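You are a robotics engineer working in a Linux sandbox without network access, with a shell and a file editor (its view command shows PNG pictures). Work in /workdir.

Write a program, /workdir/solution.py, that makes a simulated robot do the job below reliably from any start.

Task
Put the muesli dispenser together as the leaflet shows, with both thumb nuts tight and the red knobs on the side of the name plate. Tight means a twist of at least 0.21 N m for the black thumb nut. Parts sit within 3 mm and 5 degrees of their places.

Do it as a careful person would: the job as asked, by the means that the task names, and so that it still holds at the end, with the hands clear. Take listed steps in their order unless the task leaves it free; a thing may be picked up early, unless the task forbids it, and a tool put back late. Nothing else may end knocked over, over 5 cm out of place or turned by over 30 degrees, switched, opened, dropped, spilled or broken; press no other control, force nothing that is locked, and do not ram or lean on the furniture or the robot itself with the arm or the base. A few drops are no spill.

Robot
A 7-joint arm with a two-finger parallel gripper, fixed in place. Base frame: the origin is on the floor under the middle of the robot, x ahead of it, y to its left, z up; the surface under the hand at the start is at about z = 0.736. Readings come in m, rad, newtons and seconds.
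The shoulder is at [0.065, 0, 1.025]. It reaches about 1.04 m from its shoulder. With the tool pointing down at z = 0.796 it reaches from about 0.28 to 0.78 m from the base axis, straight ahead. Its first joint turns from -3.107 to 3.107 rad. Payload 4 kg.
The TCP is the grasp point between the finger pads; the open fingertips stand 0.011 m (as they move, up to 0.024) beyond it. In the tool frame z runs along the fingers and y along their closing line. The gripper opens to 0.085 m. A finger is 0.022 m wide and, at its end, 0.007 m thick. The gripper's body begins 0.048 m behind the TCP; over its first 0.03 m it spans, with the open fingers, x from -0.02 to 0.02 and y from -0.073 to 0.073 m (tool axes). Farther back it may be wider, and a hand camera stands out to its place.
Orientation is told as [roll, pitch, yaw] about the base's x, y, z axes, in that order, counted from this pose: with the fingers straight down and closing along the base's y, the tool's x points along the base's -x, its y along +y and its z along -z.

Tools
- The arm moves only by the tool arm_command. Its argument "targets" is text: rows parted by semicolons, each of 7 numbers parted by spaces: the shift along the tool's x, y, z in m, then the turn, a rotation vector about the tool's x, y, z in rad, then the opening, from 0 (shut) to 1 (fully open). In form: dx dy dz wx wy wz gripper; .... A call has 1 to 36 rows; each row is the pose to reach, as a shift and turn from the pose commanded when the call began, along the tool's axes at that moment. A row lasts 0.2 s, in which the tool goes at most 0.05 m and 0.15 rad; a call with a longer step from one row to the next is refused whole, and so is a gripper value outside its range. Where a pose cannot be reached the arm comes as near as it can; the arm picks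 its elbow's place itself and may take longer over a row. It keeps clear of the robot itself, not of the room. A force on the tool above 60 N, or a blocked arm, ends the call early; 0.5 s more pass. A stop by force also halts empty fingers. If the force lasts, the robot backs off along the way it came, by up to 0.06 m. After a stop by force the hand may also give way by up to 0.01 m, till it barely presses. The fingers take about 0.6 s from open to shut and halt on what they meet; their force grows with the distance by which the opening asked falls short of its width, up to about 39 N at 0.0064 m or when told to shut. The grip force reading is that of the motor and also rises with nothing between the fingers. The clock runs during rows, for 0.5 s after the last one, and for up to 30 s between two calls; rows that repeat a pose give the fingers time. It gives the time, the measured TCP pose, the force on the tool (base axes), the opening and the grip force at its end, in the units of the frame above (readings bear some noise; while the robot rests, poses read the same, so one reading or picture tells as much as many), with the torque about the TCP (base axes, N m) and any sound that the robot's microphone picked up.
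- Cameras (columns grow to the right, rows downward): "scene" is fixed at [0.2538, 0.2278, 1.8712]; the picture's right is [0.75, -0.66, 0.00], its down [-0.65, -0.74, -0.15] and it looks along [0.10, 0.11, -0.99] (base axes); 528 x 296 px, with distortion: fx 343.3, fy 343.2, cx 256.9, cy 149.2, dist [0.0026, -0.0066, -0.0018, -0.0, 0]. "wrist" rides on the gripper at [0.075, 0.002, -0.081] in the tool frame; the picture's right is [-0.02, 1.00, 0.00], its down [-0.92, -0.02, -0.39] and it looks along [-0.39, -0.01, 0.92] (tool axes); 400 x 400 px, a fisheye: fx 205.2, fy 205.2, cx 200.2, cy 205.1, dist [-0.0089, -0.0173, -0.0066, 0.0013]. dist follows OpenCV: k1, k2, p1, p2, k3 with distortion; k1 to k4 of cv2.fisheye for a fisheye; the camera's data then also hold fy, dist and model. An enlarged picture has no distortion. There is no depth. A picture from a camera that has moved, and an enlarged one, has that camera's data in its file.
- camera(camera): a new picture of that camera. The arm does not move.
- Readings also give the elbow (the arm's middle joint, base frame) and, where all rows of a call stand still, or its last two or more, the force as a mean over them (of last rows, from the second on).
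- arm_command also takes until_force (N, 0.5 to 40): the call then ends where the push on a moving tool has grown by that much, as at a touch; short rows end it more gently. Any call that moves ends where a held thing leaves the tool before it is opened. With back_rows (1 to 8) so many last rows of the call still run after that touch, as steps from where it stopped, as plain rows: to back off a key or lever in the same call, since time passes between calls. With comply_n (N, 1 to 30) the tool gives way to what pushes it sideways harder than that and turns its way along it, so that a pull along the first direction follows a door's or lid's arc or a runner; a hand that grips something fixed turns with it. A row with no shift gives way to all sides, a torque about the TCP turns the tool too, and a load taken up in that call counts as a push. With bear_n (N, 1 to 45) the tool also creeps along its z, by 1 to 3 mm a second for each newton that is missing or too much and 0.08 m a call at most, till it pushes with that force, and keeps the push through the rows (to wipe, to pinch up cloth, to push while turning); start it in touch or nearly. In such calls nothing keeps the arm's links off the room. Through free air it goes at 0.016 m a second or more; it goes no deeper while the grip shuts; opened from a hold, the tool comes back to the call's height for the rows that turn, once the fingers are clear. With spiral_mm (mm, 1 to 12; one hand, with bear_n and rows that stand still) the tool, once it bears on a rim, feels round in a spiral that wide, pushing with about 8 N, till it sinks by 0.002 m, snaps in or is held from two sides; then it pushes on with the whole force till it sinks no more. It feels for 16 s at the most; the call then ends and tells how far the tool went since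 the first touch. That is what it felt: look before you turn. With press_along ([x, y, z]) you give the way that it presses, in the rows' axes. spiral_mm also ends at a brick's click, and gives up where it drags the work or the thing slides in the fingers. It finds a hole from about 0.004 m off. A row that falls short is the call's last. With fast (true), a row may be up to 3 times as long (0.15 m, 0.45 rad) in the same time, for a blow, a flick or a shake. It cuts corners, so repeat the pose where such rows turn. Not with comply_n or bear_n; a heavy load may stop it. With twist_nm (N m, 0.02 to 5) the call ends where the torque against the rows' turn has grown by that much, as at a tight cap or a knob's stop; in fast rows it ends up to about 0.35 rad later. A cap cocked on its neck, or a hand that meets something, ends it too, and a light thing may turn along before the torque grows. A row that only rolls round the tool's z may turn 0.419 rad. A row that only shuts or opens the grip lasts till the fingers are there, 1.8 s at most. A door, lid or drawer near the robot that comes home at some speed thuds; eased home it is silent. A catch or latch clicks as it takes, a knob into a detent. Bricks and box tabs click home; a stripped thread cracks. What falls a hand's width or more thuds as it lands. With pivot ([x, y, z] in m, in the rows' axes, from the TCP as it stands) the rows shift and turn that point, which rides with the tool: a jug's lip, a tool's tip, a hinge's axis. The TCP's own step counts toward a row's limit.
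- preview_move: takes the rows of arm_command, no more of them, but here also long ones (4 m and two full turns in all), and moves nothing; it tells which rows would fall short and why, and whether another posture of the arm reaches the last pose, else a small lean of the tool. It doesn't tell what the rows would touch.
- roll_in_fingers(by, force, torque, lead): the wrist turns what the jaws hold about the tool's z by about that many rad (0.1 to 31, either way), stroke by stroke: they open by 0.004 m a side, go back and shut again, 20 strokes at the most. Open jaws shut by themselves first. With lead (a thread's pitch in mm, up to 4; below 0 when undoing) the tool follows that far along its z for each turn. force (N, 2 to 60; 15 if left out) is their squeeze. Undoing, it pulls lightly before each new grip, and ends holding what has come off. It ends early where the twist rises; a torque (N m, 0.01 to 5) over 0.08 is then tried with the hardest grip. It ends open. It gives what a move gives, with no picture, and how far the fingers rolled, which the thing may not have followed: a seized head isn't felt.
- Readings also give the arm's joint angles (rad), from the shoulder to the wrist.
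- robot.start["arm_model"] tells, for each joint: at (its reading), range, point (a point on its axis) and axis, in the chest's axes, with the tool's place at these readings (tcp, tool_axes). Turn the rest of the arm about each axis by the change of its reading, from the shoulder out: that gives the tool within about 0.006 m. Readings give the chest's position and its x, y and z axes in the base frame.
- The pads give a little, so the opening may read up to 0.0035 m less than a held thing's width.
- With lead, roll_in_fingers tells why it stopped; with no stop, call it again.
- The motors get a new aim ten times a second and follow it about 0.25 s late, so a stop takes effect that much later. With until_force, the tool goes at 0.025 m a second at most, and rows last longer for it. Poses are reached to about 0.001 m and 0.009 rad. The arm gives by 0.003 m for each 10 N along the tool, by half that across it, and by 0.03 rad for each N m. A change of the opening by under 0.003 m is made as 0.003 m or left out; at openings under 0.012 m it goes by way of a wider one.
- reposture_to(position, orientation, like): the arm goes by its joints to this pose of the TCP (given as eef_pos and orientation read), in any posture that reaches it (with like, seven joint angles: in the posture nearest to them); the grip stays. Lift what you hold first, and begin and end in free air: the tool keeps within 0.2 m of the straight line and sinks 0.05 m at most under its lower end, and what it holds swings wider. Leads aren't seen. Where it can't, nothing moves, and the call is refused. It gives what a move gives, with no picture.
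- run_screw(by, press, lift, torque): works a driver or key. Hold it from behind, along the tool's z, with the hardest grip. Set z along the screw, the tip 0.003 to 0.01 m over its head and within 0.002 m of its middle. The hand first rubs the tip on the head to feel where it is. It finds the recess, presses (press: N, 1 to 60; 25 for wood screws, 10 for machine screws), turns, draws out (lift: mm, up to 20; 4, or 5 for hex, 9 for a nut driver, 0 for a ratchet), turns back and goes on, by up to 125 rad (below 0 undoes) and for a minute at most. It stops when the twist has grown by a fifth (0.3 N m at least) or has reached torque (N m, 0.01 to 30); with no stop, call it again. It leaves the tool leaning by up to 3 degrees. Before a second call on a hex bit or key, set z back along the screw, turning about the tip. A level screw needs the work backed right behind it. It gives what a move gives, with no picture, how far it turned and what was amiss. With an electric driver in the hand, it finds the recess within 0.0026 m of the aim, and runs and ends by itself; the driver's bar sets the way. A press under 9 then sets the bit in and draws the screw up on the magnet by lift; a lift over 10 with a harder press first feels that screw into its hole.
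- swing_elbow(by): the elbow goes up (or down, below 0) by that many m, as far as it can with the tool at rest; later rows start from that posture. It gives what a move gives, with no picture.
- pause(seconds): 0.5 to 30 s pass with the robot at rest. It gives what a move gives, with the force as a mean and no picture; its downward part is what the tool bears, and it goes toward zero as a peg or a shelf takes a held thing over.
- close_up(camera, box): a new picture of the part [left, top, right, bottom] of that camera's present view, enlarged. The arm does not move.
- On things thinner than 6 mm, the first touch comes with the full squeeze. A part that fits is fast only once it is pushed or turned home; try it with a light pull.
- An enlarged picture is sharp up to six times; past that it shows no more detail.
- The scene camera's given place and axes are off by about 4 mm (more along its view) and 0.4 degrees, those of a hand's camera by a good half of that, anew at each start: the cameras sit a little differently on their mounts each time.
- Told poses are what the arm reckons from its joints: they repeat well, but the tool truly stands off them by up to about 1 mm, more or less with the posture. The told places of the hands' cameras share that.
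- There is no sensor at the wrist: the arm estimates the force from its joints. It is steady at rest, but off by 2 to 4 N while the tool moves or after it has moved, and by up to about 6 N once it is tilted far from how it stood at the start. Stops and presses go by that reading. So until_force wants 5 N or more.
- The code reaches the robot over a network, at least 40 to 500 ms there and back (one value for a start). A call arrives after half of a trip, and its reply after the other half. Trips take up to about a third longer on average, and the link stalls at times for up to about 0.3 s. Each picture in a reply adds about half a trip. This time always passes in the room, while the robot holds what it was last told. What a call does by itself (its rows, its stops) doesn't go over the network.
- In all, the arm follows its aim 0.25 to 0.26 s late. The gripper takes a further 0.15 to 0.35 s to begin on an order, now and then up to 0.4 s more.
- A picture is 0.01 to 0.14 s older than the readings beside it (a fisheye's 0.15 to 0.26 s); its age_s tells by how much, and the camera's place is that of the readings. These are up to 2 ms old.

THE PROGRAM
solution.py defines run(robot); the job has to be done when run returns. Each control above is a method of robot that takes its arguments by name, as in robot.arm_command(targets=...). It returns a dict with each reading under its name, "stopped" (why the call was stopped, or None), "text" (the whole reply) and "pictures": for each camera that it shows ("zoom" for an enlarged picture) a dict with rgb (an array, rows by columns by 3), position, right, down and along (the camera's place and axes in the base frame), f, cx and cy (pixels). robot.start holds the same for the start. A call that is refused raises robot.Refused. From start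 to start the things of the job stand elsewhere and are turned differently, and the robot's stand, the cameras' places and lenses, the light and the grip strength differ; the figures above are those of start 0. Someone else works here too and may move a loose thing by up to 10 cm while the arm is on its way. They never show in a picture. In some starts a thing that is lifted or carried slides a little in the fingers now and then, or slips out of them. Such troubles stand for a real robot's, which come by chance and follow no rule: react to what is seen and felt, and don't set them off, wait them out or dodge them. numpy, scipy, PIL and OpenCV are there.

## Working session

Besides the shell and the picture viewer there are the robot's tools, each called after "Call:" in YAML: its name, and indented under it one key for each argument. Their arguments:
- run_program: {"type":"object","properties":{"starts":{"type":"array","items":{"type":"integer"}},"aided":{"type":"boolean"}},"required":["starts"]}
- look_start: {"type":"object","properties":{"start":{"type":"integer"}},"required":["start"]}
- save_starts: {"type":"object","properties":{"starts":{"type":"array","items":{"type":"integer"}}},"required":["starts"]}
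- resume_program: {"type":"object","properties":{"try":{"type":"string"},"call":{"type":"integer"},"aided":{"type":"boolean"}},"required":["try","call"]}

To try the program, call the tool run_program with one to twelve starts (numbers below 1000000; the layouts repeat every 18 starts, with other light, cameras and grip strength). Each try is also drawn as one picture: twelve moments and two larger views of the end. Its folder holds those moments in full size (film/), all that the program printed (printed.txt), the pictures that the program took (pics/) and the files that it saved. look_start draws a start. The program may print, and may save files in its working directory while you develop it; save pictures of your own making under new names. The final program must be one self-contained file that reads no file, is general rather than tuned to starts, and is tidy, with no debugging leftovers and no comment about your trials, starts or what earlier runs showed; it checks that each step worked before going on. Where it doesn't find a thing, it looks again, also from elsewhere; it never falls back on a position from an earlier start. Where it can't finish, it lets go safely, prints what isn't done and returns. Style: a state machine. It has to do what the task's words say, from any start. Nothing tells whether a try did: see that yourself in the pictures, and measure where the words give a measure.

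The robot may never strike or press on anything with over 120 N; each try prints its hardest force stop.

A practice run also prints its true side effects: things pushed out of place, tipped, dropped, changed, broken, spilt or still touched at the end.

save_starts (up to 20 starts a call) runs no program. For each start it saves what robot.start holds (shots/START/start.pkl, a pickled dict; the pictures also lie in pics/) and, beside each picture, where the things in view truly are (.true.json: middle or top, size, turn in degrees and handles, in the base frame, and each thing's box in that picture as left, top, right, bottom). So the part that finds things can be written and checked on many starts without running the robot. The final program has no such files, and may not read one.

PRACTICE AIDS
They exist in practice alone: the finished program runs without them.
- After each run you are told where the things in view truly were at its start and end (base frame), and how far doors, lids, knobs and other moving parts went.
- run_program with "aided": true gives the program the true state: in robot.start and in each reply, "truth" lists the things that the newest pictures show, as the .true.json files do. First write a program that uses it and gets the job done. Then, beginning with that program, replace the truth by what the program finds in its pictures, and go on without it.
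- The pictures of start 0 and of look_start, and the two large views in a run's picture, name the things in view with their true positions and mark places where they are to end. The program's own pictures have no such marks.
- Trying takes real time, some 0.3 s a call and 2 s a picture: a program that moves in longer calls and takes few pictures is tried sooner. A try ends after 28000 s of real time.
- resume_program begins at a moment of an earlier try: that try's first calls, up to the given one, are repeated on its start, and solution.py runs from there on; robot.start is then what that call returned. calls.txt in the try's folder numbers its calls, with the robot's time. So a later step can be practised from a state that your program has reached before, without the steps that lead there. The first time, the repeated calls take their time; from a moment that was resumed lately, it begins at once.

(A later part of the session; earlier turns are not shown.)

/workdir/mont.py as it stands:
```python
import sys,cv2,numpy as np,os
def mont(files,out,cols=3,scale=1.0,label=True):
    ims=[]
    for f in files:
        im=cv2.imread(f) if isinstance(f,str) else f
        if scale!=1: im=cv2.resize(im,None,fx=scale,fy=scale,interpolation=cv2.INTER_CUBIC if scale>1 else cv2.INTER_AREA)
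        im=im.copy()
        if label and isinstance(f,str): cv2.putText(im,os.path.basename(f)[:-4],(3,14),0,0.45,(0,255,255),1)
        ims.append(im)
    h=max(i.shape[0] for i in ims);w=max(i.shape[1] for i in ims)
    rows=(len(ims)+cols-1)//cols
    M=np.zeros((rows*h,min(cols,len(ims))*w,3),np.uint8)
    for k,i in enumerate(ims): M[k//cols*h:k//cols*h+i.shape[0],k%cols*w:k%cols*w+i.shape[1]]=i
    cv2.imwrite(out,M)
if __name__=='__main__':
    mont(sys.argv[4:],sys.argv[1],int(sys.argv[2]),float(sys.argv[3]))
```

```bash
cd /workdir; cat src/d_vision.py src/e_search.py; cat dev/lib.py dev/pl.py
```

```text
# -------------------------------------------------------------------- vision

class Lens:
    """One camera: its data, and how it truly sits against its told place."""

    def __init__(self, name, picture):
        self.name, self.data = name, picture
        self.error = np.eye(4)

    def pixel(self, local):
        """Where a point in the camera's axes shows in the whole picture."""
        data, side = self.data, max(norm(local[:2]), 1e-9)
        angle = math.atan2(side, local[2])
        if data.get("model") == "fisheye":
            spread = angle * (1 + sum(k * angle ** (2 * i + 2) for i, k in enumerate(data["dist"])))
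        else:
            spread = math.tan(min(angle, 1.4))
        return np.array([data["cx"], data["cy"]]) + data["f"] * spread * local[:2] / side

    def box(self, local, radius):
        """The part of the whole picture that, enlarged and straightened, shows a ball about the point."""
        angles, halves = np.arctan2(local[:2], local[2]), np.arctan2(radius, np.hypot(local[:2], local[2]))
        low, high = np.tan(np.clip([angles - halves, angles + halves], (-1.05, -0.95), (1.05, 0.8)))
        pixels = np.array([[self.pixel(np.array([x, y, 1])) for x in (low[0], high[0])] for y in (low[1], high[1])])
        first = np.array([pixels[:, 0, 0].max(), pixels[0, :, 1].max()])
        last = np.array([pixels[:, 1, 0].min(), pixels[1, :, 1].min()])
        middle, half = (first + last) / 2, np.maximum((last - first) / 2, 10)
        box = np.clip(np.concatenate([middle - half, middle + half]), 0, np.tile(self.data["rgb"].shape[1::-1], 2))
        return [int(value) for value in box.round()]


def told_pose(picture):
    axes = np.array([picture["right"], picture["down"], picture["along"]], float).T
    left, _, right = np.linalg.svd(axes)
    return frame(picture["position"], left @ right)


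class View:
    """An enlarged picture, with the hand as it stood then."""

    def __init__(self, picture, lens, hand):
        self.lens, self.hand, self.told = lens, hand, told_pose(picture)
        self.focal, self.middle = picture["f"], np.array([picture["cx"], picture["cy"]])
        self.image = cv2.GaussianBlur(picture["rgb"].astype(np.float32), (0, 0), 0.7)
        self.limits = np.array(self.image.shape[1::-1])

    @property
    def pose(self):
        return self.told @ self.lens.error

    def project(self, points):
        local = carry(inverse(self.pose), points)
        depth = np.maximum(local[..., 2], 1e-4)
        return self.focal * local[..., :2] / depth[..., None] + self.middle, depth

    def rays(self, pixels):
        return unit(level((pixels - self.middle) / self.focal, 1)) @ self.pose[:3, :3].T

    def shows(self, pixels, margin=3):
        return ((pixels > margin) & (pixels < self.limits - 1 - margin)).all(-1)

    def colours(self, pixels):
        return cv2.remap(self.image, pixels.astype(np.float32), None, cv2.INTER_LINEAR,
                         borderMode=cv2.BORDER_REPLICATE)

    def first_hits(self, pixels, bodies):
        eye, rays = self.pose[:3, 3], self.rays(pixels)
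        depth, paint = np.full(len(rays), 9.0), np.full(len(rays), PLAIN)
        for body in bodies:
            offset = body.centre - eye
            if (offset @ offset - (rays @ offset) ** 2 < body.reach ** 2).any():
                body.first_hits(eye, rays, depth, paint)
        return depth, paint


class Outline:
    """The edge points of a body that a view should show, and the contrast expected across each."""

    def __init__(self, view, body, others):
        self.view, self.body = view, body
        shape, eye = body.shape, view.pose[:3, 3]
        points, directions = body.skin(), shape.directions @ body.pose[:3, :3].T
        radii = (shape.radii * body.size * MM)[:, None]
        side = np.cross(directions, points - eye)
        sine = np.clip(radii / np.maximum(np.linalg.norm(side, axis=1, keepdims=True), 1e-6), -1, 1)
        points = points + radii * (unit(side) * np.sqrt(1 - sine ** 2) + np.cross(directions, unit(side)) * sine)
        pixels, depth = view.project(points)
        run = (view.project(points + directions * 1e-4)[0] - pixels) * (depth / view.focal / 1e-4)[:, None]
        index = np.flatnonzero(view.shows(pixels) & (np.linalg.norm(run, axis=1) > 0.2))
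        points, pixels, depth = points[index], pixels[index], depth[index]
        normals = unit(run[index][:, ::-1] * (1, -1))
        step = normals * np.maximum(0.8, 0.45 * MM * view.focal / depth)[:, None]
        distance = np.linalg.norm(points - eye, axis=1)

        def both_sides(bodies, times=1):
            found = view.first_hits(np.vstack([pixels - times * step, pixels + times * step]), bodies)
            return found[0].reshape(2, -1), found[1].reshape(2, -1)

        own, own_paint = both_sides([body])
        rest, rest_paint = both_sides(others)
        paint = np.where(own < rest, own_paint, rest_paint)
        slack = 4 * MM + np.sqrt(2 * np.abs(radii[index, 0]) * np.linalg.norm(step, axis=1) * depth / view.focal)
        behind = own.max(0) > distance + slack
        painted = (own_paint[0] != own_paint[1]) & (np.abs(own - distance).min(0) < slack)
        covered = np.minimum(rest, both_sides([view.hand], 5)[0]).min(0) < distance - slack
        drawn = shape.always[index] & (own.min(0) > distance - slack)
        keep = (behind & (own.min(0) < distance + slack) | painted | drawn) & ~covered
        keep &= drawn | (paint != DARK).any(0)
        dark, red = (paint == DARK).astype(int) - (paint == WHITE), (paint == RED).astype(int)
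        self.index = index[keep]
        self.local, self.normals = body.local(points[keep]), normals[keep]
        self.lighter = np.sign(dark[0] - dark[1])[keep]
        self.redder = np.where(self.lighter == 0, (red[1] - red[0])[keep], 0)
        self.outward = np.zeros(len(self.local), int)
        if shape.glossy:
            plain = [(both_sides(others, times)[1] == PLAIN).all(0) for times in (5, 10, 15, 20)]
            self.outward = self.lighter * np.all(plain, 0)[keep]
        self.found = self.strength = None

    def __len__(self):
        return len(self.local)

    def contrasts(self, span):
        """How much of the expected contrast there is at each pixel step across each edge point."""
        pixels = self.view.project(self.body.point(self.local))[0]
        across = pixels[:, None] + self.normals[:, None] * np.arange(-span - 1, span + 2)[:, None]
        run = (self.normals[:, ::-1] * (1, -1))[:, None]
        colours = sum(self.view.colours(across + run * k) for k in (-2.4, -1.2, 0, 1.2, 2.4)) / 5
        light = cv2.blur(colours.mean(2), (15, 1), borderType=cv2.BORDER_REPLICATE)[:, 1:-1] + 25
        change = (colours[:, 2:] - colours[:, :-2]) / light[..., None]
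        contrast = np.sqrt(change.mean(2) ** 2 + 3 * change.var(2))
        redness = change[..., 0] - change[..., 1:].mean(2)
        contrast = np.where(self.redder[:, None] != 0, 1.5 * self.redder[:, None] * redness, contrast)
        lighter = (self.lighter - self.outward)[:, None]
        contrast = np.where(lighter != 0, lighter * change[..., 0], contrast)
        return pixels, contrast * self.view.shows(across[:, 1:-1], 1)

    def match(self, distance):
        """Note the strongest picture edges within that distance of each edge point."""
        scale = self.view.focal / np.median(self.view.project(self.body.point(self.local))[1])
        band = int(np.clip(9 * MM * scale, 4, 20)) if self.outward.any() else 0
        span = int(np.clip(distance * scale, 4, 40)) + band
        pixels, contrast = self.contrasts(span)
        left, mid, right = contrast[:, :-2], contrast[:, 1:-1], contrast[:, 2:]
        peaks = np.where((mid >= left) & (mid > right) & (mid > 0.035), mid, 0)
        for side in SIDES if band else ():
            # A glossy thing is full of glints; the last strong edge before the plain ground is its rim.
            rows = peaks[self.outward == side, ::side]
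            beyond = np.max([np.roll(rows, -k, 1) for k in range(1, band + 1)], 0)
            rows = rows * (beyond < rows / 2) * (rows > rows.max(1, keepdims=True) / 2)
            rows[:, -band:] = 0
            peaks[self.outward == side, ::side] = rows
        fine = np.clip((left - right) / (2 * np.minimum(left - 2 * mid + right, -1e-6)), -0.5, 0.5)
        best = np.argsort(-peaks, axis=1)[:, :4]
        peaks = np.take_along_axis(peaks, best, 1)
        self.strength = peaks / (peaks + 0.12) * np.sqrt(peaks / (peaks[:, :1] + 1e-9))
        self.found = (pixels * self.normals).sum(1)[:, None] + best + np.take_along_axis(fine, best, 1) - span + 1
        self.found += self.outward[:, None] * 1.6 * MM * scale

    def misses(self, blur):
        """For each point: pixels to its edge, the trust in that edge, and pixels gained per shift."""
        view = self.view
        points = self.body.point(self.local)
        pixels, depth = view.project(points)
        gaps = self.found - (pixels * self.normals).sum(1)[:, None]
        spread = np.maximum(blur * view.focal / depth, 0.7)
        trust = self.strength * np.exp(-0.5 * (gaps / spread[:, None]) ** 2)
        best = trust.argmax(1)[:, None]
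        trust = np.take_along_axis(trust, best, 1)[:, 0]
        slope = np.column_stack([self.normals * view.focal, -((pixels - view.middle) * self.normals).sum(1)])
        slope = slope / depth[:, None] @ view.pose[:3, :3].T
        return points, np.take_along_axis(gaps, best, 1)[:, 0], trust, spread, slope


def twist_columns(pose, points, slope):
    """Pixels gained per shift and turn of a frame, in its own axes."""
    return np.hstack([slope @ pose[:3, :3], np.cross(points - pose[:3, 3], slope) @ pose[:3, :3]])


def twisted(pose, twist):
    return pose @ frame(twist[:3], turn(twist[3:6]))



def narrowing(widest, finest):
    """Search distances for the rounds of a fit."""
    return np.geomspace(widest, finest, 2 + int(math.log(widest / finest) / 0.42))


def outlines_of(body, views, others, distance):
    outlines = [outline for outline in (Outline(view, body, others) for view in views) if len(outline) > 3]
    for outline in outlines:
        outline.match(distance)
    return outlines


class Fit:
    """A body drawn onto the edges in some views, and the share of its outline that was found there.

    The body may shift along and turn about the axes of a frame, and grow, by about the seven freedoms.
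    """

    def __init__(self, body, views, others, about, freedom, widest=5 * MM, finest=1 * MM):
        self.body = body = body.at(body.pose)
        self.share, self.count = 0.0, 0
        rider, moved = inverse(about) @ body.pose, np.zeros(7)
        stiffness = np.diag(np.maximum(freedom, 1e-7) ** -2.0)
        for distance in narrowing(widest, finest):
            outlines = outlines_of(body, views, others, distance)
            # Points on one edge err together, so many of them tell little more than a few.
            weight = 60 / (60 + sum(map(len, outlines))) * distance / finest
            for _ in range(3 if outlines else 0):
                normal, pull, trusts = stiffness.copy(), -stiffness @ moved, []
                for outline in outlines:
                    points, gaps, trust, spread, slope = outline.misses(distance * 0.4)
                    growth = ((points - body.position) * slope).sum(1) / body.size
                    columns = np.column_stack([twist_columns(about, points, slope), growth])
                    weighted = columns.T * (weight * trust / spread ** 2)
                    normal, pull = normal + weighted @ columns, pull + weighted @ gaps
                    trusts.extend(trust)
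                step = np.linalg.solve(normal, pull)
                about, moved = twisted(about, step), moved + step
                body.pose, body.size = about @ rider, body.size + step[6]
                self.share, self.count = float(np.mean(np.array(trusts) > 0.12)), len(trusts)


def calibrate(lens, bodies, views, others):
    """Find how the camera sits, and the common size and table height of bodies seen from several sides."""
    first_view = 8 + 3 * len(bodies)
    freedom = np.concatenate([[3 * MM] * 3, [0.005] * 3, [0.05, 0.01], [0.01, 0.01, 0.1] * len(bodies),
                              ([0.35 * MM] * 3 + [0.001] * 3) * len(views)])
    moved = np.zeros(len(freedom))
    moved[:6] = *lens.error[:3, 3], *turn_vector(lens.error[:3, :3])
    for distance in narrowing(12 * MM, 0.7 * MM):
        outlines = [outline for body in bodies for outline in
                    outlines_of(body, views, [b for b in bodies + others if b is not body], distance)]
        for _ in range(4):
            normal, pull = np.diag(freedom ** -2), -moved / freedom ** 2
            for outline in outlines:
                body, view = outline.body, outline.view
                points, gaps, trust, spread, slope = outline.misses(distance * 0.4)
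                camera = -twist_columns(view.pose, points, slope)
                own = twist_columns(frame(body.position), points, slope)
                growth = ((points - body.position) * slope).sum(1) / body.size
                columns = np.column_stack([camera, growth, own[:, [2, 0, 1, 5]], camera])
                index = np.r_[0:8, 8 + 3 * bodies.index(body) + np.arange(3),
                              first_view + 6 * views.index(view) + np.arange(6)]
                weighted = columns.T * (0.5 * trust / spread ** 2)
                normal[np.ix_(index, index)] += weighted @ columns
                pull[index] += weighted @ gaps
            step = np.linalg.solve(normal, pull)
            moved += step
            lens.error = twisted(lens.error, step)
            for body, (x, y, yaw) in zip(bodies, step[8:first_view].reshape(-1, 3)):
                body.pose = frame(body.position + (x, y, step[7]), turn(UP * yaw) @ body.pose[:3, :3])
                body.size += step[6]
            for view, twist in zip(views, step[first_view:].reshape(-1, 6)):
                view.told = twisted(view.told, twist)


# -------------------------------------------------------------------- search

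CELL, LAYER, BINS = 2.5 * MM, 6 * MM, 16


def edge_channels(image):
    """Edge strength by direction: toward lighter, toward redder, and of either sign."""
    light = image.mean(2) + 25
    redness = (image[..., 0] - image[..., 1:].mean(2)) / light
    off = wrap(np.arange(256) * 2 * math.pi / 256 - np.arange(BINS)[:, None] * 2 * math.pi / BINS)
    lobes = np.clip(1.5 - np.abs(off) / (18 * DEG), 0, 1).astype(np.float32)
    channels = []
    for field, half in ((np.log(light), 0.25), (redness, 0.1), (np.log(light), 0.06)):
        slopes = [cv2.Sobel(field, cv2.CV_32F, dx, 1 - dx, scale=0.25) for dx in (1, 0)]
        size, angle = cv2.cartToPolar(*slopes)
        size = np.maximum(size - 0.03, 0)
        channels.append(lobes[:, (angle * 128 / math.pi).astype(int) % 256] * (255 * size / (size + half)))
    channels[2] = channels[2].reshape(2, BINS // 2, *light.shape).max(0)
    spread = [cv2.dilate(channel.astype(np.uint8), np.ones((3, 3))) for channel in np.concatenate(channels)]
    return np.array([cv2.GaussianBlur(channel, (0, 0), 1.0) for channel in spread])


class Sheet:
    """The edges in a view, redrawn as if the camera looked straight down."""

    def __init__(self, view, table):
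        self.eye = view.pose[:3, 3]
        self.step = CELL / 2 / (self.eye[2] - table)
        corners = view.rays(np.array([(0, 0), (1, 0), (0, 1), (1, 1)]) * view.limits)
        corners = np.clip(corners[:, :2] / np.maximum(-corners[:, 2:], 0.1), -1, 1)
        self.low = corners.min(0)
        across = np.stack(np.meshgrid(*[np.arange(a, b + self.step, self.step)
                                        for a, b in zip(self.low, corners.max(0))]), -1)
        pixels = view.project(self.eye + np.dstack([across, -np.ones(across.shape[:2])]))[0]
        self.channels = edge_channels(view.colours(pixels))
        sparse = pixels[::4, ::4]
        free = view.first_hits(sparse.reshape(-1, 2), [view.hand])[1].reshape(sparse.shape[:2]) != HAND
        free = cv2.resize(cv2.erode(free.astype(np.uint8), np.ones((5, 5))), pixels.shape[1::-1])
        self.weight = (free * view.shows(pixels) * np.exp(-(across ** 2).sum(2) / 0.12)).astype(np.float32)


class Chart:
    """Edges over a part of the table, gathered from several views for any height."""

    def __init__(self, views, table, middle, radius):
        self.table, self.layers = table, {}
        self.sheets = [Sheet(view, table) for view in views]
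        self.axes = [np.arange(value - radius, value + radius, CELL) for value in middle[:2]]
        self.cells = len(self.axes[1]), len(self.axes[0])

    def layer(self, number):
        if number not in self.layers:
            total = np.zeros((BINS * 5 // 2, *self.cells), np.float32)
            weights = np.full(self.cells, 1e-9, np.float32)
            for sheet in self.sheets:
                drop = max(sheet.eye[2] - self.table - number * LAYER, 0.01)
                x, y = [np.rint(((axis - eye) / drop - low) / sheet.step).astype(int)
                        for axis, eye, low in zip(self.axes, sheet.eye, sheet.low)]
                rows = slice(*np.searchsorted(y, (0, sheet.weight.shape[0])))
                columns = slice(*np.searchsorted(x, (0, sheet.weight.shape[1])))
                weight = sheet.weight[y[rows]][:, x[columns]]
                total[:, rows, columns] += sheet.channels[:, y[rows]][:, :, x[columns]] * weight
                weights[rows, columns] += weight
            self.layers[number] = (total / weights).astype(np.uint8)
        return self.layers[number]

    def scores(self, points, bins, lighter, redder):
        """For each cell, how well edge points agree with the chart when set off from that cell."""
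        signed = (bins + BINS // 2 * (lighter + redder < 0)) % BINS
        channels = np.where(lighter != 0, signed, np.where(redder != 0, BINS + signed, 2 * BINS + bins % (BINS // 2)))
        total, (height, width) = np.zeros(self.cells, np.uint16), self.cells
        for (x, y, z), channel in zip(np.rint(points / (CELL, CELL, LAYER)).astype(int), channels):
            if abs(x) < width and abs(y) < height:
                total[max(-y, 0):height - y, max(-x, 0):width - x] += \
                    self.layer(z)[channel, max(y, 0):height + y, max(x, 0):width + x]
        return total / np.float32(255 * len(points))

    def places(self, body, yaws, count, taken):
        """The likeliest places for a body that is given resting at the origin, best first."""
        above = {"rgb": np.zeros((600, 600, 3)), "position": 2 * UP, "right": (1, 0, 0), "down": (0, -1, 0),
                 "along": -UP, "f": 2000, "cx": 300, "cy": 300}
        outline = Outline(View(above, Lens("above", above), hand_at(frame(9 * UP), 0)), body, [])
        points = body.point(outline.local)
        pick = np.flatnonzero(points[:, 2] < 0.15)
        pick = np.random.default_rng(0).permutation(pick)
        pick = pick[np.argsort(np.arange(len(pick)) / (1 + 2 * np.abs(outline.lighter + outline.redder)[pick]))][:90]
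        angles = np.arctan2(-outline.normals[pick, 1], outline.normals[pick, 0])
        best, best_yaw = np.zeros(self.cells, np.float32), np.zeros(self.cells, np.float32)
        for yaw in yaws:
            bins = np.rint((angles + yaw) * BINS / (2 * math.pi)).astype(int)
            scores = self.scores(points[pick] @ turn(UP * yaw).T, bins, outline.lighter[pick], outline.redder[pick])
            best_yaw[scores > best] = yaw
            best = np.maximum(best, scores)
        for other in taken:
            cells = (other.corners()[:, :2] - (self.axes[0][0], self.axes[1][0])) / CELL
            cv2.fillConvexPoly(best, cv2.convexHull(cells.astype(np.int32)), 0)
        found = []
        for _ in range(count):
            row, column = np.unravel_index(best.argmax(), best.shape)
            pose = upright((self.axes[0][column], self.axes[1][row], self.table), best_yaw[row, column])
            found.append((float(best[row, column]), body.at(pose @ body.pose)))
            cv2.circle(best, (int(column), int(row)), 4, 0, -1)
        return found


ON_TABLE = (5 * MM, 5 * MM, 0.3 * MM, 0, 0, 0.1, 0)
SEEN = 0.55


def resting(body, rotation=None):
    """The body turned like that, standing on the origin."""
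    body = body.at(frame(rotation=rotation))
    return body.at(raised(body.pose, -body.corners()[:, 2].min()))


def nearest_views(views, body, count):
    skin = body.skin()[::5]
    views = [view for view in views if view.shows(view.project(skin)[0]).mean() > 0.25]
    return sorted(views, key=lambda view: norm((view.pose[:3, 3] - body.centre)[:2]))[:count]


def yaws_for(body):
    """Turns about the vertical that are worth telling apart."""
    kind = KINDS[body.kind]
    copies = kind.copies if abs(body.pose[2, :3] @ kind.axis) > 0.99 else 1
    if copies > 4:
        return [0.0]
    return np.arange(0, 2 * math.pi / copies, 2 * CELL / np.linalg.norm(body.corners()[:, :2], axis=1).max())


def best_fits(places, views, others, freedom=ON_TABLE):
    """The likely places of a body tried against the views: the fits that hold, best first."""
    ranked = []
    for score, body in places:
        chosen = nearest_views(views, body, 3 if body.reach < 0.16 else 6)
        fit = Fit(body, chosen, others, frame(body.position), freedom, 8 * MM if freedom[6] else 5 * MM, 2 * MM)
        if fit.share > SEEN and score > 0.25:
            ranked.append((score + fit.share, fit))
    return [fit for _, fit in sorted(ranked, key=lambda pair: -pair[0])]
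import glob,pickle,sys,time,os
os.environ.setdefault('OPENBLAS_NUM_THREADS','1')
sys.path.insert(0,'/workdir')
from mont import mont
for f in sorted(glob.glob('/workdir/src/*.py')): exec(compile(open(f).read(),f,'exec'))
np.set_printoptions(suppress=True,precision=3,linewidth=200)
def overlay(v,bodies,others=(),k=1.5,dist=0.001):
    im=cv2.resize(v.image[:,:,::-1].astype('u1'),None,fx=k,fy=k,interpolation=cv2.INTER_CUBIC)
    for b in bodies:
        ol=Outline(v,b,[o for o in list(bodies)+list(others) if o is not b])
        if len(ol):
            ol.match(dist); P,g,t,sp,_=ol.misses(dist*0.4)
            for u,tt in zip(v.project(P)[0],t): cv2.circle(im,tuple(int(x) for x in ((u+0.5)*k-0.5)*8),8,(0,200,0) if tt>0.12 else (255,0,255),-1,cv2.LINE_AA,3)
    return im
def truth_body(t,size=None,z0=None):
    k=t['name'].split()[-1]; L=dict(base=310,pan=220,grate=208,deck=306,chute=58,wheel=41,hopper=100,lid=104,nut=28,leaflet=455)[k]
    b=Body(k,SHAPES[k],upright([*t['centre'][:2],z0 or t['foot_top_z'][0]],t['yaw']*DEG),size or t['size'][0]/L/MM)
    if k=='wheel': b.pose=b.seat((0,13,18.3))
    return b
class Rec:
    def __init__(s,name):
        d=pickle.load(open(f'/workdir/runs/{name}/rec.pkl','rb')); s.rec=d['rec']; s.pics=d['pics']; s.d=d
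        s.lens=Lens('wrist',{}); s.lens.error=s.rec[-1]['error']
    def view(s,c):
        p=s.pics[c]; v=View(dict(p,rgb=cv2.imdecode(p['png'],1)),s.lens if p['cam']=='wrist' else Lens('scene',{}),hand_at(p['tool'],p['width'])); v.call=c; return v
    def views(s,state,k=0):
        i=[j for j,r in enumerate(s.rec) if r['state']==state][k]; hi=s.rec[i+1]['call'] if i+1<len(s.rec) else 1e9
        return [s.view(c) for c in s.pics if s.rec[i]['call']<c<=hi]
    def at(s,state,k=0): return [r for r in s.rec if r['state']==state][k]
def B(t): return t and Body(t[0],SHAPES[t[0]],t[1],t[2])
from lib import *
import json
def layout(n):
    T={}
    for f in glob.glob(f'/workdir/shots/{n}/pics/*.true.json'):
        d=json.load(open(f)); d=d if isinstance(d,list) else d['things']
        for t in d: T[(t['name'],tuple(t['centre']))]=t
    T=list(T.values()); base=truth_body([t for t in T if 'base' in t['name']][0])
    room=Room(base.position[2]); room.stand=base
    for t in T:
        if 'leaf' in t['name']: room.leaflet=truth_body(t,z0=room.table)
        elif 'base' not in t['name']: room.loose.append(truth_body(t,base.size,room.table))
    if room.leaflet is None:
        for f in glob.glob(f'/workdir/runs/00[67]_start{n}/data.pkl'):
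            for p in pickle.load(open(f,'rb'))['pics']:
                for t in p['truth'] or []:
                    if 'leaf' in t['name']: room.leaflet=truth_body(t,z0=room.table)
    return room
if __name__=='__main__':
  for n in map(int,sys.argv[1:]):
    room=layout(n); built={'base':np.eye(4)}; out=[]; t0=time.time(); sc=room.stand.size*MM
    for st in leaflet_steps():
        built[st.name]=built[st.support]@frame(np.array(st.seat)*sc); seat=room.stand.pose@built[st.name]
        grips=grips_for(st.kind,room.stand.size); rise=st.entry*sc+HOVER
        parts=[p for p in room.loose if p.kind==st.kind]
        plans=[(room.transfer(p,seat,rise,grips),p) for p in parts]; ok=[p for p in plans if p[0]]
        if ok:
            pl,part=min(ok,key=lambda p:p[0][0]); tool=pl[2]@pl[1].pose; load=part.at(inverse(pl[1].pose)); room.loose.remove(part)
            r=room.route(raised(tool,APPROACH),raised(pl[3]@pl[1].pose,rise),pl[1].width,load)
            out.append('%s %.1f/%d%s'%(st.kind[:2],pl[0],round(180-lean_of(tool)/DEG),'' if r else 'NOROUTE'))
        elif parts:
            part=parts[0]; ob=room.bodies(but=part); room.loose.remove(part)
            out.append('%s NO(%d,%d)'%(st.kind[:2].upper(),sum(room.stance(g,part,APPROACH,ob)[1] is not None for g in grips),sum(room.stance(g,part.at(seat),rise,ob)[1] is not None for g in grips)))
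        else: out.append('-')
        room.stand=room.stand.joined(Body(st.kind,SHAPES[st.kind],seat,room.stand.size))
    print(n,'L' if room.leaflet else ' ',' '.join(out),'t%.0f'%(time.time()-t0),flush=True)
```

```bash
cd /workdir; ls runs/010_start5 | head -5; wc runs/010_start5/log.txt; grep -n "roll" runs/010_start5/log.txt | cut -c1-700
```

```text
calls.txt
f000.jpg
f001.jpg
f002.jpg
f003.jpg
  418  6635 35558 runs/010_start5/log.txt
186:   c178 t318 roll {'by': 25, 'force': 20, 'torque': 0.35, 'lead': 1.25} [501.9 154.1 904.1] F [-1.  -1.6  1.2] T [ 0.25 -0.18  0.11] w38.9 q3 1.20 q7 -3.06  {'fingers rolled': 16.232, 'strokes': 6} 
187:   c179 t377 roll {'by': 25, 'force': 20, 'torque': 0.35, 'lead': 1.25} [502.5 153.8 902.9] F [-0.5 -1.   1.2] T [ 0.05 -0.03 -0.02] w38.0 q3 1.22 q7 -3.05  {'fingers rolled': 12.566, 'strokes': 5} 
188:   c180 t425 roll {'by': 25, 'force': 20, 'torque': 0.35, 'lead': 1.25} [501.8 153.4 902.3] F [-1.  -1.1  1.4] T [ 0.08 -0.03  0.01] w38.0 q3 0.94 q7 -2.43 STOP the twist at the wrist rose to the torque asked for {'fingers rolled': 5.864, 'strokes': 5} 
232:   c210 t533 roll {'by': 25, 'force': 20, 'torque': 0.35, 'lead': 1.25} [ 520.9 -102.   905.5] F [-1.  -2.8  0.9] T [ 0.32 -0.15  0.03] w38.0 q3 1.16 q7 -3.06  {'fingers rolled': 16.232, 'strokes': 6} 
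233:   c211 t593 roll {'by': 25, 'force': 20, 'torque': 0.35, 'lead': 1.25} [ 521.  -101.9  904.7] F [-0.9 -2.2  1.2] T [ 0.29 -0.09  0.03] w38.0 q3 1.18 q7 -3.06  {'fingers rolled': 12.566, 'strokes': 5} 
234:   c212 t633 roll {'by': 25, 'force': 20, 'torque': 0.35, 'lead': 1.25} [ 520.8 -101.7  904.2] F [-0.5 -2.7  0.5] T [ 0.45 -0.09  0.07] w38.0 q3 0.93 q7 -2.34 STOP the twist at the wrist rose to the torque asked for {'fingers rolled': 5.864, 'strokes': 4} 
```

```bash
cd /workdir; sed -n '160,215p;255,418p' runs/010_start5/log.txt | grep -v "^   c.* arm_ \[" | cut -c1-200
```

```text
   c160 t232 arm_  [600.4 182.3 797.3] F [ 0.2 -2.6  0.5] T [ 0.33  0.   -0.08] w43.7 q3 0.11 q7 0.11   
   c161 t235 arm_ {'until_force': 10} [599.2 182.6 767.3] F [-0.5 -2.9  0.9] T [0.39 0.08 0.1 ] w43.7 q3 0.12 q7 0.13   
   c162 t236 arm_  [599.4 182.6 766.8] F [-2.  -2.1  1.7] T [ 0.28 -0.11  0.05] w26.0 q3 0.12 q7 0.13   
== lift [left nut] call 162 cpu 48
   c163 t239 arm_  [599.6 182.7 827. ] F [-1.7 -1.3  0.7] T [ 0.12 -0.27 -0.13] w26.0 q3 0.13 q7 0.12   
  fit42 nut 1.00/148 moved [ 0.28  0.73 -1.46] [0.44 0.   0.  ] true [-0.7  0.2 -0.4] tilt 0/0.7 yaw 2.5
== bring [left nut] call 165 cpu 48
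   c166 t243 arm_  [501.6 154.  938. ] F [-1.1 -2.1  1.3] T [ 0.34 -0.22  0.  ] w26.0 q3 0.15 q7 -0.01   
== align [left nut] call 166 cpu 48
  fit43 nut 1.00/148 moved [ 0.01  0.71 -0.77] [ 0.71  0.   -0.  ] true [-1.8 -0.6 -1.8] tilt 1/0.7 yaw 2.3
  fit44 base 0.64/712 moved [ 0.76  0.65 -0.15] [0.   0.   0.09] true [0.1 0.6 0.6] tilt 0/0.0 yaw 0.4
  OFF [ 0.94  1.33 36.94] [ 0.63 -0.18 -0.05]
   c169 t245 arm_  [502.9 153.2 912. ] F [-0.6 -2.3  0.7] T [0.28 0.   0.14] w26.0 q3 0.15 q7 -0.01   
  fit45 nut 1.00/141 moved [ 0.03  0.32 -0.39] [ 0.67  0.03 -0.  ] true [-1.4 -0.4 -1.9] tilt 1/0.9 yaw 2.3
  fit46 base 0.64/574 moved [-0.34  0.2  -0.14] [-0.    0.    0.24] true [0.3 0.9 0.4] tilt 0/0.0 yaw 0.6
  OFF [-0.57 -0.12 10.97] [ 0.81  0.3  -0.27]
   c172 t248 arm_  [502.7 153.4 913.5] F [-1.4 -1.7  0. ] T [ 0.2  -0.16  0.06] w26.0 q3 0.14 q7 -0.00   
  fit47 nut 1.00/141 moved [-0.01  0.16 -0.13] [ 0.15  0.02 -0.  ] true [-1.5 -0.2 -0.9] tilt 1/0.3 yaw 2.3
  fit48 base 0.64/578 moved [ 0.34 -0.2  -0.21] [-0.    0.    0.02] true [0.1 0.6 0.2] tilt 0/0.0 yaw 0.6
  OFF [-0.05 -0.44 12.12] [ 0.01 -0.26 -0.3 ]
== insert [left nut] call 174 cpu 49
== thread [left nut] call 174 cpu 49
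   c175 t252 arm_ {'until_force': 6} [501.8 153.6 906.6] F [-0.9 -1.6  4.3] T [ 0.16 -0.02  0.04] w25.3 q3 0.14 q7 -0.00   
  fit49 nut 0.98/136 moved [-0.02  0.55 -0.39] [1.72 0.01 0.  ] true [-1.8 -0.1 -2.1] tilt 0/1.7 yaw -2.4
  fit50 base 0.67/550 moved [-0.24 -0.13  0.  ] [-0.    0.   -0.04] true [-0.   0.8  0.2] tilt 0/0.0 yaw 0.6
  OFF [0.15 1.01 4.93] [ 1.74 -0.06 -0.02]
   c178 t318 roll {'by': 25, 'force': 20, 'torque': 0.35, 'lead': 1.25} [501.9 154.1 904.1] F [-1.  -1.6  1.2] T [ 0.25 -0.18  0.11] w38.9 q3 1.20 q7 -3.06  {'fingers rolled': 16.232, 'strokes': 6} 
   c179 t377 roll {'by': 25, 'force': 20, 'torque': 0.35, 'lead': 1.25} [502.5 153.8 902.9] F [-0.5 -1.   1.2] T [ 0.05 -0.03 -0.02] w38.0 q3 1.22 q7 -3.05  {'fingers rolled': 12.566, 'strokes': 5} 
   c180 t425 roll {'by': 25, 'force': 20, 'torque': 0.35, 'lead': 1.25} [501.8 153.4 902.3] F [-1.  -1.1  1.4] T [ 0.08 -0.03  0.01] w38.0 q3 0.94 q7 -2.43 STOP the twist at the wrist rose to the torq
== release [left nut] call 180 cpu 50
   c181 t427 arm_  [501.8 153.4 902.3] F [-1.  -1.2  1.4] T [ 0.11 -0.02  0.03] w43.9 q3 0.94 q7 -2.43   
   c182 t429 arm_  [500.8 154.2 952.2] F [-0.7 -1.9 -0.3] T [ 0.16 -0.06 -0.06] w43.9 q3 0.99 q7 -2.48   
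== check [left nut] call 182 cpu 50
  fit51 base 0.73/399 moved [-0.2  -0.36 -0.34] [ 0.   -0.   -0.48] true [-0.4  1.  -0.1] tilt 0/0.0 yaw 0.1
  fit52 nut 0.82/250 moved [-0.84  2.61 -2.5 ] [1.7  2.31 0.14] true [ 1.3  0.7 -2.6] tilt 0/2.9 yaw 1.7
  fit53 nut 0.79/248 moved [ 0.37  0.45 -0.08] [0.01 0.   0.  ] true [ 0.2 -0.1 -0.5] tilt 0/0.0 yaw 1.1
  CHECK left nut [ 0.37  0.45 -0.08] [ 0.01  0.   -0.  ]
== choose [right nut] call 184 cpu 50
== approach [right nut] call 184 cpu 56
  grip cost 0.00 w 25.5 [-0.32  0.7   0.77  0.   -0.   -0.03]
   c185 t441 arm_  [ 720.9 -220.6  919.1] F [ 0.5 -1.5  1.3] T [0.19 0.16 0.04] w43.9 q3 0.34 q7 0.03   
  fit54 nut 0.90/250 moved [-0.47 -0.39 -0.04] [ 0.    0.   -3.42] true [-0.2  0.1  1.3] tilt 0/0.0 yaw 2.1
   c188 t443 arm_  [ 720.8 -220.6  919.1] F [ 0.5 -1.4  1.3] T [0.16 0.12 0.03] w43.9 q3 0.34 q7 0.03   
   c189 t446 arm_  [ 723.7 -223.   827.1] F [-0.3 -1.3  0.6] T [ 0.19 -0.12 -0.04] w43.9 q3 0.38 q7 0.02   
  fit55 nut 0.88/500 moved [ 0.09 -0.06 -0.13] [ 0.    0.   -3.61] true [-0.1  0.2  1.2] tilt 0/0.0 yaw -1.5
== grasp [right nut] call 191 cpu 56
   c192 t448 arm_  [ 723.3 -222.7  796.6] F [ 0.  -2.1  0.7] T [ 0.27 -0.08 -0.06] w43.9 q3 0.38 q7 -0.03   
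   c193 t451 arm_ {'until_force': 10} [ 722.9 -223.3  767. ] F [ 1.7 -1.6  1.8] T [0.24 0.28 0.04] w43.9 q3 0.38 q7 -0.03   
   c194 t453 arm_  [ 722.9 -223.4  767.1] F [ 1.7 -1.7  1.8] T [0.24 0.27 0.02] w25.5 q3 0.38 q7 -0.03   
== lift [right nut] call 194 cpu 56
   c195 t455 arm_  [ 722.5 -223.   827.2] F [-2.5 -2.9  1.6] T [ 0.36 -0.22  0.01] w25.5 q3 0.38 q7 -0.05   
  fit56 nut 1.00/145 moved [ 0.21  0.42 -1.72] [-0.18  0.09  0.  ] true [-1.   0.6 -0.6] tilt 0/0.1 yaw -1.9
== bring [right nut] call 197 cpu 56
   c198 t459 arm_  [ 520.6 -101.2  936.7] F [ 0.3 -3.7  1. ] T [ 0.43  0.1  -0.08] w25.5 q3 0.38 q7 0.12   
== align [right nut] call 198 cpu 56
  fit57 nut 1.00/142 moved [ 0.01  0.85 -0.86] [1.27 0.04 0.  ] true [-1.6  0.6 -1.6] tilt 0/1.2 yaw -1.0
  fit71 chute 0.64/682 moved [-0.44  0.11 -0.07] [ 0.   -0.   -0.01] true [0.3 0.3 1.5] tilt 0/0.0 yaw 89.6
   c224 t652 arm_  [545.4 362.3 970.7] F [-0.9 -2.8  1. ] T [ 0.42 -0.18 -0.11] w72.9 q3 -0.08 q7 0.43   
   c225 t654 arm_  [544.  360.9 881.7] F [ 0.3 -1.5  1.8] T [0.22 0.08 0.04] w72.9 q3 -0.09 q7 0.43   
  fit72 chute 0.95/1212 moved [ 0.06 -0.08 -0.18] [ 0.   -0.    0.06] true [0.3 0.2 1.2] tilt 0/0.0 yaw -0.2
  fit73 chute 0.67/1114 moved [-0.06 -0.02 -0.14] [ 0.   -0.   -0.12] true [0.3 0.2 1.3] tilt 0/0.0 yaw 89.6
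== grasp [left chute] call 227 cpu 59
   c228 t657 arm_  [544.  360.9 852.1] F [-0.9 -2.8  1. ] T [ 0.36 -0.22  0.07] w72.9 q3 -0.09 q7 0.43   
   c229 t659 arm_ {'until_force': 10} [544.3 360.9 822.6] F [-1.4 -2.5  1. ] T [ 0.46 -0.19  0.1 ] w72.9 q3 -0.08 q7 0.43   
   c230 t661 arm_  [544.4 361.  823. ] F [-1.8 -2.3  1.6] T [ 0.44 -0.24  0.07] w55.2 q3 -0.08 q7 0.43   
== lift [left chute] call 230 cpu 59
   c231 t663 arm_  [544.8 361.4 882.5] F [-1.  -0.9  0.6] T [ 0.13 -0.2  -0.2 ] w55.2 q3 -0.09 q7 0.43   
  fit74 chute 0.95/576 moved [-0.23  0.01 -0.8 ] [0.35 0.05 0.03] true [-0.4  0.1 -0.3] tilt 0/0.2 yaw -0.0
== bring [left chute] call 233 cpu 60
   c234 t668 arm_  [508.9  80.3 987.9] F [-1.4 -3.5  1. ] T [ 0.53 -0.21 -0.04] w55.2 q3 0.18 q7 -0.03   
== align [left chute] call 234 cpu 60
  fit75 chute 0.90/576 moved [ 0.06  0.05 -0.13] [ 0.11 -0.04 -0.14] true [-0.5 -0.   0.2] tilt 0/0.3 yaw 0.4
  fit76 base 0.73/1289 moved [-0.47 -0.33 -0.71] [ 0.    0.   -0.17] true [-0.9  0.7  0.6] tilt 0/0.0 yaw 0.1
  OFF [ 1.25  0.59 58.18] [ 0.09 -0.31  0.15]
   c237 t671 arm_  [508.4  81.6 959.9] F [-0.6 -2.9  1.3] T [ 0.46 -0.06 -0.02] w55.2 q3 0.17 q7 -0.02   
  fit77 chute 0.90/576 moved [-0.03 -0.1  -0.12] [-0.07  0.01 -0.08] true [ 0.1 -0.2  0.4] tilt 0/0.2 yaw 0.3
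  fit78 base 0.75/1065 moved [-0.14  0.4   0.03] [ 0. -0.  0.] true [-0.5  0.9  0.6] tilt 0/0.0 yaw 0.1
  OFF [-0.79 -0.15 30.31] [-0.09  0.19  0.04]
   c240 t674 arm_  [508.3  80.7 960.6] F [-0.4 -1.9  0.3] T [0.34 0.08 0.06] w55.2 q3 0.17 q7 -0.02   
  fit79 chute 0.91/576 moved [-0.06  0.01  0.16] [ 0.04  0.02 -0.03] true [-0.2  0.2 -0.5] tilt 0/0.2 yaw 0.2
  fit80 base 0.75/1063 moved [-0.27 -0.16 -0.16] [ 0.   -0.   -0.06] true [-0.7  1.2  0.5] tilt 0/0.0 yaw 0.0
  OFF [-0.04 -0.44 30.56] [-0.07  0.21  0.09]
== insert [left chute] call 242 cpu 62
   c243 t679 arm_ {'until_force': 8} [508.5  81.3 932.7] F [-0.5 -1.1 -0.5] T [ 0.45 -0.08  0.09] w55.2 q3 0.17 q7 -0.03   
   c244 t680 arm_ {'until_force': 8} [508.8  81.2 929.4] F [-0.7 -0.4  0. ] T [ 0.23 -0.09  0.08] w55.2 q3 0.17 q7 -0.02   
  fit81 chute 0.83/524 moved [ 0.13 -0.14 -0.06] [-0.11 -0.08 -0.02] true [-0.6  0.2 -0.4] tilt 0/0.1 yaw 0.3
  fit82 base 0.76/740 moved [-0.3  -0.16  0.15] [-0.   -0.   -0.15] true [-0.9  1.5  0.6] tilt 0/0.0 yaw -0.1
  OFF [ 0.43  0.34 -0.41] [ 0.   -0.14  0.27]
== release [left chute] call 246 cpu 62
   c247 t683 arm_  [508.9  81.  928.7] F [ 0.  -0.4  0.2] T [0.09 0.04 0.02] w73.1 q3 0.17 q7 -0.02   
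   c248 t686 arm_  [508.8  81.2 978.8] F [-1.6 -2.6 -0.4] T [ 0.39 -0.22 -0.08] w73.1 q3 0.17 q7 -0.03   
== check [left chute] call 248 cpu 62
  fit83 base 0.63/588 moved [ 0.26  0.26 -0.12] [ 0.   -0.    0.07] true [-0.6  1.2  0.5] tilt 0/0.0 yaw -0.0
  fit84 chute 0.86/566 moved [-0.5   0.46  0.24] [ 0.37  0.33 -0.32] true [-0.4  0.5 -0.1] tilt 0/0.4 yaw -0.0
  fit85 chute 0.60/294 moved [-0.2   0.97  0.07] [-0.03 -0.02 -0.91] true [0.2 0.1 0. ] tilt 0/0.0 yaw -0.8
  CHECK left chute [-1.14  0.85 -0.05] [ 0.37  0.19 -0.13]
== choose [right chute] call 250 cpu 63
== approach [right chute] call 250 cpu 63
  grip cost 0.00 w 54.8 [-0.09  0.6   0.82 -0.   -0.   -1.42]
   c251 t691 arm_  [657.5 -52.9 972.1] F [-1.2 -1.4  0. ] T [ 0.12 -0.16 -0.1 ] w73.1 q3 0.52 q7 -1.20   
  fit86 chute 0.92/642 moved [ 0.09  0.01 -0.  ] [ 0.   -0.    0.05] true [-0.6  0.1  1.7] tilt 0/0.0 yaw -0.1
  fit87 chute 0.62/686 moved [ 0.03 -0.09  0.04] [-0.   -0.    0.03] true [-0.6  0.1  1.7] tilt 0/0.0 yaw 89.9
   c254 t693 arm_  [657.5 -52.9 972.2] F [-1.2 -1.4  0.1] T [ 0.11 -0.18 -0.13] w73.1 q3 0.52 q7 -1.20   
   c255 t696 arm_  [657.4 -53.1 883. ] F [-1.6 -2.3 -0.4] T [ 0.23 -0.27  0.03] w73.1 q3 0.53 q7 -1.16   
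  fit88 chute 0.95/1204 moved [-0.14  0.14 -0.15] [ 0. -0. -0.] true [-0.4  0.   1.5] tilt 0/0.0 yaw -0.1
  fit89 chute 0.65/1154 moved [ 0.17  0.15 -0.1 ] [-0.   -0.   -0.06] true [-0.4 -0.   1.6] tilt 0/0.0 yaw 89.8
== grasp [right chute] call 257 cpu 64
   c258 t698 arm_  [657.4 -52.5 852.1] F [ 0.3 -2.9  1.5] T [0.27 0.01 0.05] w73.1 q3 0.51 q7 -1.14   
   c259 t701 arm_ {'until_force': 10} [657.7 -53.3 823. ] F [-0.6 -1.9  1.6] T [ 0.29 -0.11 -0.09] w73.1 q3 0.50 q7 -1.13   
   c260 t702 arm_  [657.8 -53.4 823.1] F [-1.5 -3.   1.6] T [ 0.44 -0.27 -0.1 ] w55.2 q3 0.50 q7 -1.13   
== lift [right chute] call 260 cpu 64
   c261 t704 arm_  [658.2 -53.9 883.4] F [-0.2 -2.2  0.4] T [ 0.28 -0.07 -0.1 ] w55.2 q3 0.52 q7 -1.16   
  fit90 chute 0.87/576 moved [-0.21  0.46 -0.93] [ 0.37 -0.09  0.06] true [-0.  -0.4 -0. ] tilt 0/0.2 yaw -0.3
== bring [right chute] call 263 cpu 65
   c264 t710 arm_  [516.4 -26.7 985.2] F [-0.8 -1.3 -0.4] T [ 0.21 -0.33  0.02] w55.2 q3 0.18 q7 0.20   
== align [right chute] call 264 cpu 65
  fit91 chute 0.93/574 moved [ 0.22 -0.2  -0.2 ] [-0.01 -0.11  0.08] true [-0.2  0.4 -0.3] tilt 0/0.3 yaw 0.2
  fit92 base 0.58/681 moved [ 0.09 -0.6   0.06] [-0.  -0.  -0.5] true [-1.2  1.1  0.6] tilt 0/0.0 yaw -0.5
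  OFF [ 0.63  0.39 55.69] [ 0.07 -0.24  0.65]
   c267 t714 arm_  [516.6 -26.3 959.9] F [-1.2 -2.3  2.4] T [ 0.31 -0.19 -0.09] w55.2 q3 0.21 q7 0.21   
  fit93 chute 0.91/574 moved [ 0.07 -0.08 -0.01] [-0.03 -0.    0.03] true [ 0.3 -0.3  0.3] tilt 0/0.3 yaw -0.2
  fit94 base 0.46/539 moved [-0.43 -1.42  0.13] [ 0.   -0.   -1.03] true [-2.6  1.4  0.7] tilt 0/0.0 yaw -1.6
  OFF [ 3.86  2.39 30.15] [ 0.03 -0.25  1.2 ]
   c270 t717 arm_  [514.7 -22.9 959.8] F [ 0.  -2.3  0.8] T [ 0.41 -0.11 -0.17] w55.2 q3 0.21 q7 0.19   
  fit95 chute 0.90/574 moved [-0.01  0.02 -0.05] [-0.01 -0.01  0.02] true [ 0.1 -0.4  0.3] tilt 0/0.1 yaw 0.5
  fit96 base 0.31/477 moved [-0.69 -2.99 -0.03] [ 0.   -0.   -0.88] true [-5.5  2.   0.7] tilt 0/0.0 yaw -2.5
!! TROUBLE the base is not where it was
== insert [right chute] call 272 cpu 67
   c273 t720 arm_ {'until_force': 8} [514.6 -23.2 956. ] F [-1.1 -4.   1.7] T [ 0.69 -0.22  0.02] w55.2 q3 0.21 q7 0.19 STOP stopped in row 6: the force on the tool changed by as much as was asked; th
  fit97 chute 0.87/574 moved [ 0.06 -0.04  0.05] [-0.02 -0.03  0.01] true [-0.1  0.5  0. ] tilt 0/0.2 yaw 0.6
  fit98 base 0.34/468 moved [-0.68 -2.89  0.05] [ 0.   -0.   -1.08] true [-5.4  2.   0.7] tilt 0/0.0 yaw -2.7
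!! TROUBLE the base is not where it was
== release [right chute] call 275 cpu 68
   c276 t723 arm_  [514.7 -23.3 956. ] F [-0.8 -4.3  1.1] T [ 0.67 -0.25  0.01] w73.1 q3 0.21 q7 0.19   
   c277 t725 arm_  [ 514.5  -22.8 1006.3] F [-0.1 -2.2  0. ] T [ 0.32 -0.07 -0.15] w73.1 q3 0.21 q7 0.18   
== check [right chute] call 277 cpu 68
  fit99 base 0.28/466 moved [-1.08 -3.11  0.  ] [ 0.   -0.   -0.72] true [-5.7  2.4  0.7] tilt 0/0.0 yaw -2.3
!! TROUBLE the base is not where it was
  CHECK right chute [ 6.63 -2.45 25.88] [-0.07  0.14  0.01]
== choose [left wheel] call 279 cpu 68
== approach [left wheel] call 279 cpu 68
  grip cost 0.17 w 7.6 [-0.75  0.62  0.77  0.13  0.12  2.32]
   c280 t730 arm_  [ 515.9 -424.5  925. ] F [-0.4 -3.1  0.4] T [ 0.46 -0.16  0.12] w73.1 q3 -0.13 q7 2.34   
  fit100 wheel 0.93/702 moved [ 0.78 -0.4   0.01] [ 0.   -0.    0.09] true [-0.6 -1.1  0.9] tilt 0/0.0 yaw 0.2
   c283 t732 arm_  [ 515.9 -424.5  925.2] F [-0.5 -3.2  0.5] T [ 0.48 -0.16  0.12] w25.3 q3 -0.13 q7 2.34   
   c284 t735 arm_  [ 517.7 -424.5  834. ] F [-1.6 -1.8  1.9] T [ 0.1  -0.31  0.02] w25.3 q3 -0.11 q7 2.38   
  fit101 wheel 0.93/1358 moved [-0.02 -0.03 -0.06] [ 0. -0.  0.] true [-0.7 -1.1  0.8] tilt 0/0.0 yaw 0.2
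== grasp [left wheel] call 286 cpu 69
   c287 t738 arm_  [ 517.7 -424.3  804.4] F [-0.7 -1.8  0.3] T [ 0.19 -0.3  -0.02] w25.3 q3 -0.11 q7 2.37   
   c288 t740 arm_ {'until_force': 10} [ 517.2 -424.7  774.3] F [-1.2 -0.3  0.8] T [ 0.01 -0.14  0.02] w25.3 q3 -0.10 q7 2.37   
   c289 t742 arm_  [ 517.3 -424.7  774.5] F [ 0.2 -2.2  0.2] T [ 0.25  0.06 -0.08] w7.6 q3 -0.11 q7 2.38   
== lift [left wheel] call 289 cpu 69
   c290 t744 arm_  [ 517.1 -424.4  834.5] F [-1.4 -1.5 -1.2] T [ 0.25 -0.26 -0.12] w7.6 q3 -0.11 q7 2.37   
  fit102 wheel 0.95/591 moved [-0.21 -0.02  0.  ] [-0.01 -0.27  0.01] true [-0.6 -0.7 -0.5] tilt 0/0.1 yaw 0.3
== bring [left wheel] call 292 cpu 69
   c293 t751 arm_  [446.8  76.9 995.4] F [-0.3 -1.2  0.4] T [ 0.16 -0.04  0.01] w7.6 q3 0.43 q7 -0.10   
== align [left wheel] call 293 cpu 70
  fit103 wheel 0.91/591 moved [0.08 0.03 0.56] [ 0.39  0.09 -0.02] true [-1.4 -0.2  0.4] tilt 0/0.4 yaw 0.4
  fit104 base 0.23/638 moved [ 2.15 -0.77 -0.03] [-0.    0.   -0.23] true [-3.3 -1.   0.7] tilt 0/0.0 yaw -1.8
!! TROUBLE the base is not where it was
== insert [left wheel] call 295 cpu 71
   c296 t756 arm_ {'until_force': 8} [446.9  77.4 965. ] F [-1.  -1.2  3. ] T [ 0.15 -0.17  0.04] w7.6 q3 0.42 q7 -0.08 STOP stopped in row 14: the force on the tool changed by as much as was asked; t
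  fit105 wheel 0.80/587 moved [0.02 0.07 0.07] [-0.15  0.14 -0.01] true [-1.1  0.2  0.2] tilt 0/0.3 yaw 0.3
  fit106 base 0.17/527 moved [ 2.35  0.34 -0.03] [-0.   0.  -0.1] true [-2.3 -1.1  0.7] tilt 0/0.0 yaw -1.7
!! TROUBLE the base is not where it was
== release [left wheel] call 298 cpu 72
   c299 t759 arm_  [447.   77.4 964.9] F [-0.6 -1.1  1.7] T [ 0.14 -0.15  0.05] w25.5 q3 0.42 q7 -0.08   
   c300 t761 arm_  [ 446.7   77.  1015. ] F [-0.4 -1.6 -0.7] T [ 0.12 -0.07 -0.07] w25.5 q3 0.42 q7 -0.12   
== check [left wheel] call 300 cpu 72
  fit107 base 0.29/593 moved [-0.39 -1.6  -0.11] [-0.   -0.   -0.47] true [-4.2  1.8  0.6] tilt 0/0.0 yaw -2.0
!! TROUBLE the base is not where it was
  CHECK left wheel [-9.8  -2.73 51.67] [ 0.34  0.08 -0.1 ]
== choose [right wheel] call 302 cpu 72
== approach [right wheel] call 302 cpu 72
  grip cost 0.17 w 7.6 [ 0.9   0.56  0.77 -0.08  0.16 -2.68]
   c303 t767 arm_  [408.3 443.1 925.4] F [ 0.3 -2.6  0.3] T [0.33 0.03 0.19] w25.5 q3 0.65 q7 -2.45   
  fit108 wheel 0.92/702 moved [ 0.2  -0.56  0.03] [ 0.   -0.   -0.02] true [0.2 1.  1. ] tilt 0/0.0 yaw 0.3
   c306 t769 arm_  [408.3 443.1 925.4] F [ 0.3 -2.5  0.4] T [0.32 0.02 0.18] w25.5 q3 0.65 q7 -2.45   
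   c307 t772 arm_  [408.5 444.1 834.1] F [-0.4 -2.6  1.8] T [ 0.48 -0.09  0.03] w25.5 q3 0.63 q7 -2.42   
  fit109 wheel 0.91/1358 moved [-0.05  0.1  -0.05] [ 0.   -0.    0.02] true [0.2 0.9 1. ] tilt 0/0.0 yaw 0.4
== grasp [right wheel] call 309 cpu 73
   c310 t774 arm_  [408.7 443.2 804.2] F [-1.6 -3.   1. ] T [ 0.46 -0.28  0.04] w25.5 q3 0.62 q7 -2.41   
   c311 t776 arm_ {'until_force': 10} [408.8 443.2 773.9] F [-0.3 -3.8  1. ] T [ 0.53  0.02 -0.05] w25.5 q3 0.61 q7 -2.41   
   c312 t778 arm_  [408.7 443.4 775.2] F [ 0.5 -3.2  0.8] T [ 0.42  0.09 -0.07] w7.6 q3 0.61 q7 -2.41   
== lift [right wheel] call 312 cpu 73
   c313 t780 arm_  [408.9 443.4 834.4] F [-1.4 -3.7  2. ] T [ 0.6  -0.16  0.02] w7.6 q3 0.63 q7 -2.43   
  fit110 wheel 0.88/583 moved [-0.31  3.12 -1.08] [-0.75 -0.05  0.04] true [0.6 0.9 0. ] tilt 0/0.8 yaw -0.0
== bring [right wheel] call 315 cpu 73
   REFUSED arm_command row 22 steps farther than a row can; nothing moved
Traceback (most recent call last):
  File "solution.py", line 1756, in run
    try: _run(_R(robot))
         ~~~~^^^^^^^^^^^
  File "solution.py", line 1666, in run
    Job(robot).run()
    ~~~~~~~~~~~~~~^^
  File "solution.py", line 1317, in run
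    state = self.enter(state)
  File "solution.py", line 1741, in _enter
    try: return state()
                ~~~~~^^
  File "solution.py", line 1583, in bring
    self.travel(self.tool_for(self.step.entry * self.scale + HOVER))
    ~~~~~~~~~~~^^^^^^^^^^^^^^^^^^^^^^^^^^^^^^^^^^^^^^^^^^^^^^^^^^^^^
  File "solution.py", line 1353, in travel
    self.expect(arm.follow(rows + [goal] * 2), goal)
                ~~~~~~~~~~^^^^^^^^^^^^^^^^^^^
  File "solution.py", line 1086, in follow
    stopped = self.note(self.robot.arm_command(targets="; ".join(rows), **options))
                        ~~~~~~~~~~~~~~~~~~~~~~^^^^^^^^^^^^^^^^^^^^^^^^^^^^^^^^^^^^
  File "solution.py", line 1680, in g
    try: r = f(**kw)
             ~^^^^^^
Refused: row 22 steps farther than a row can; nothing moved
```

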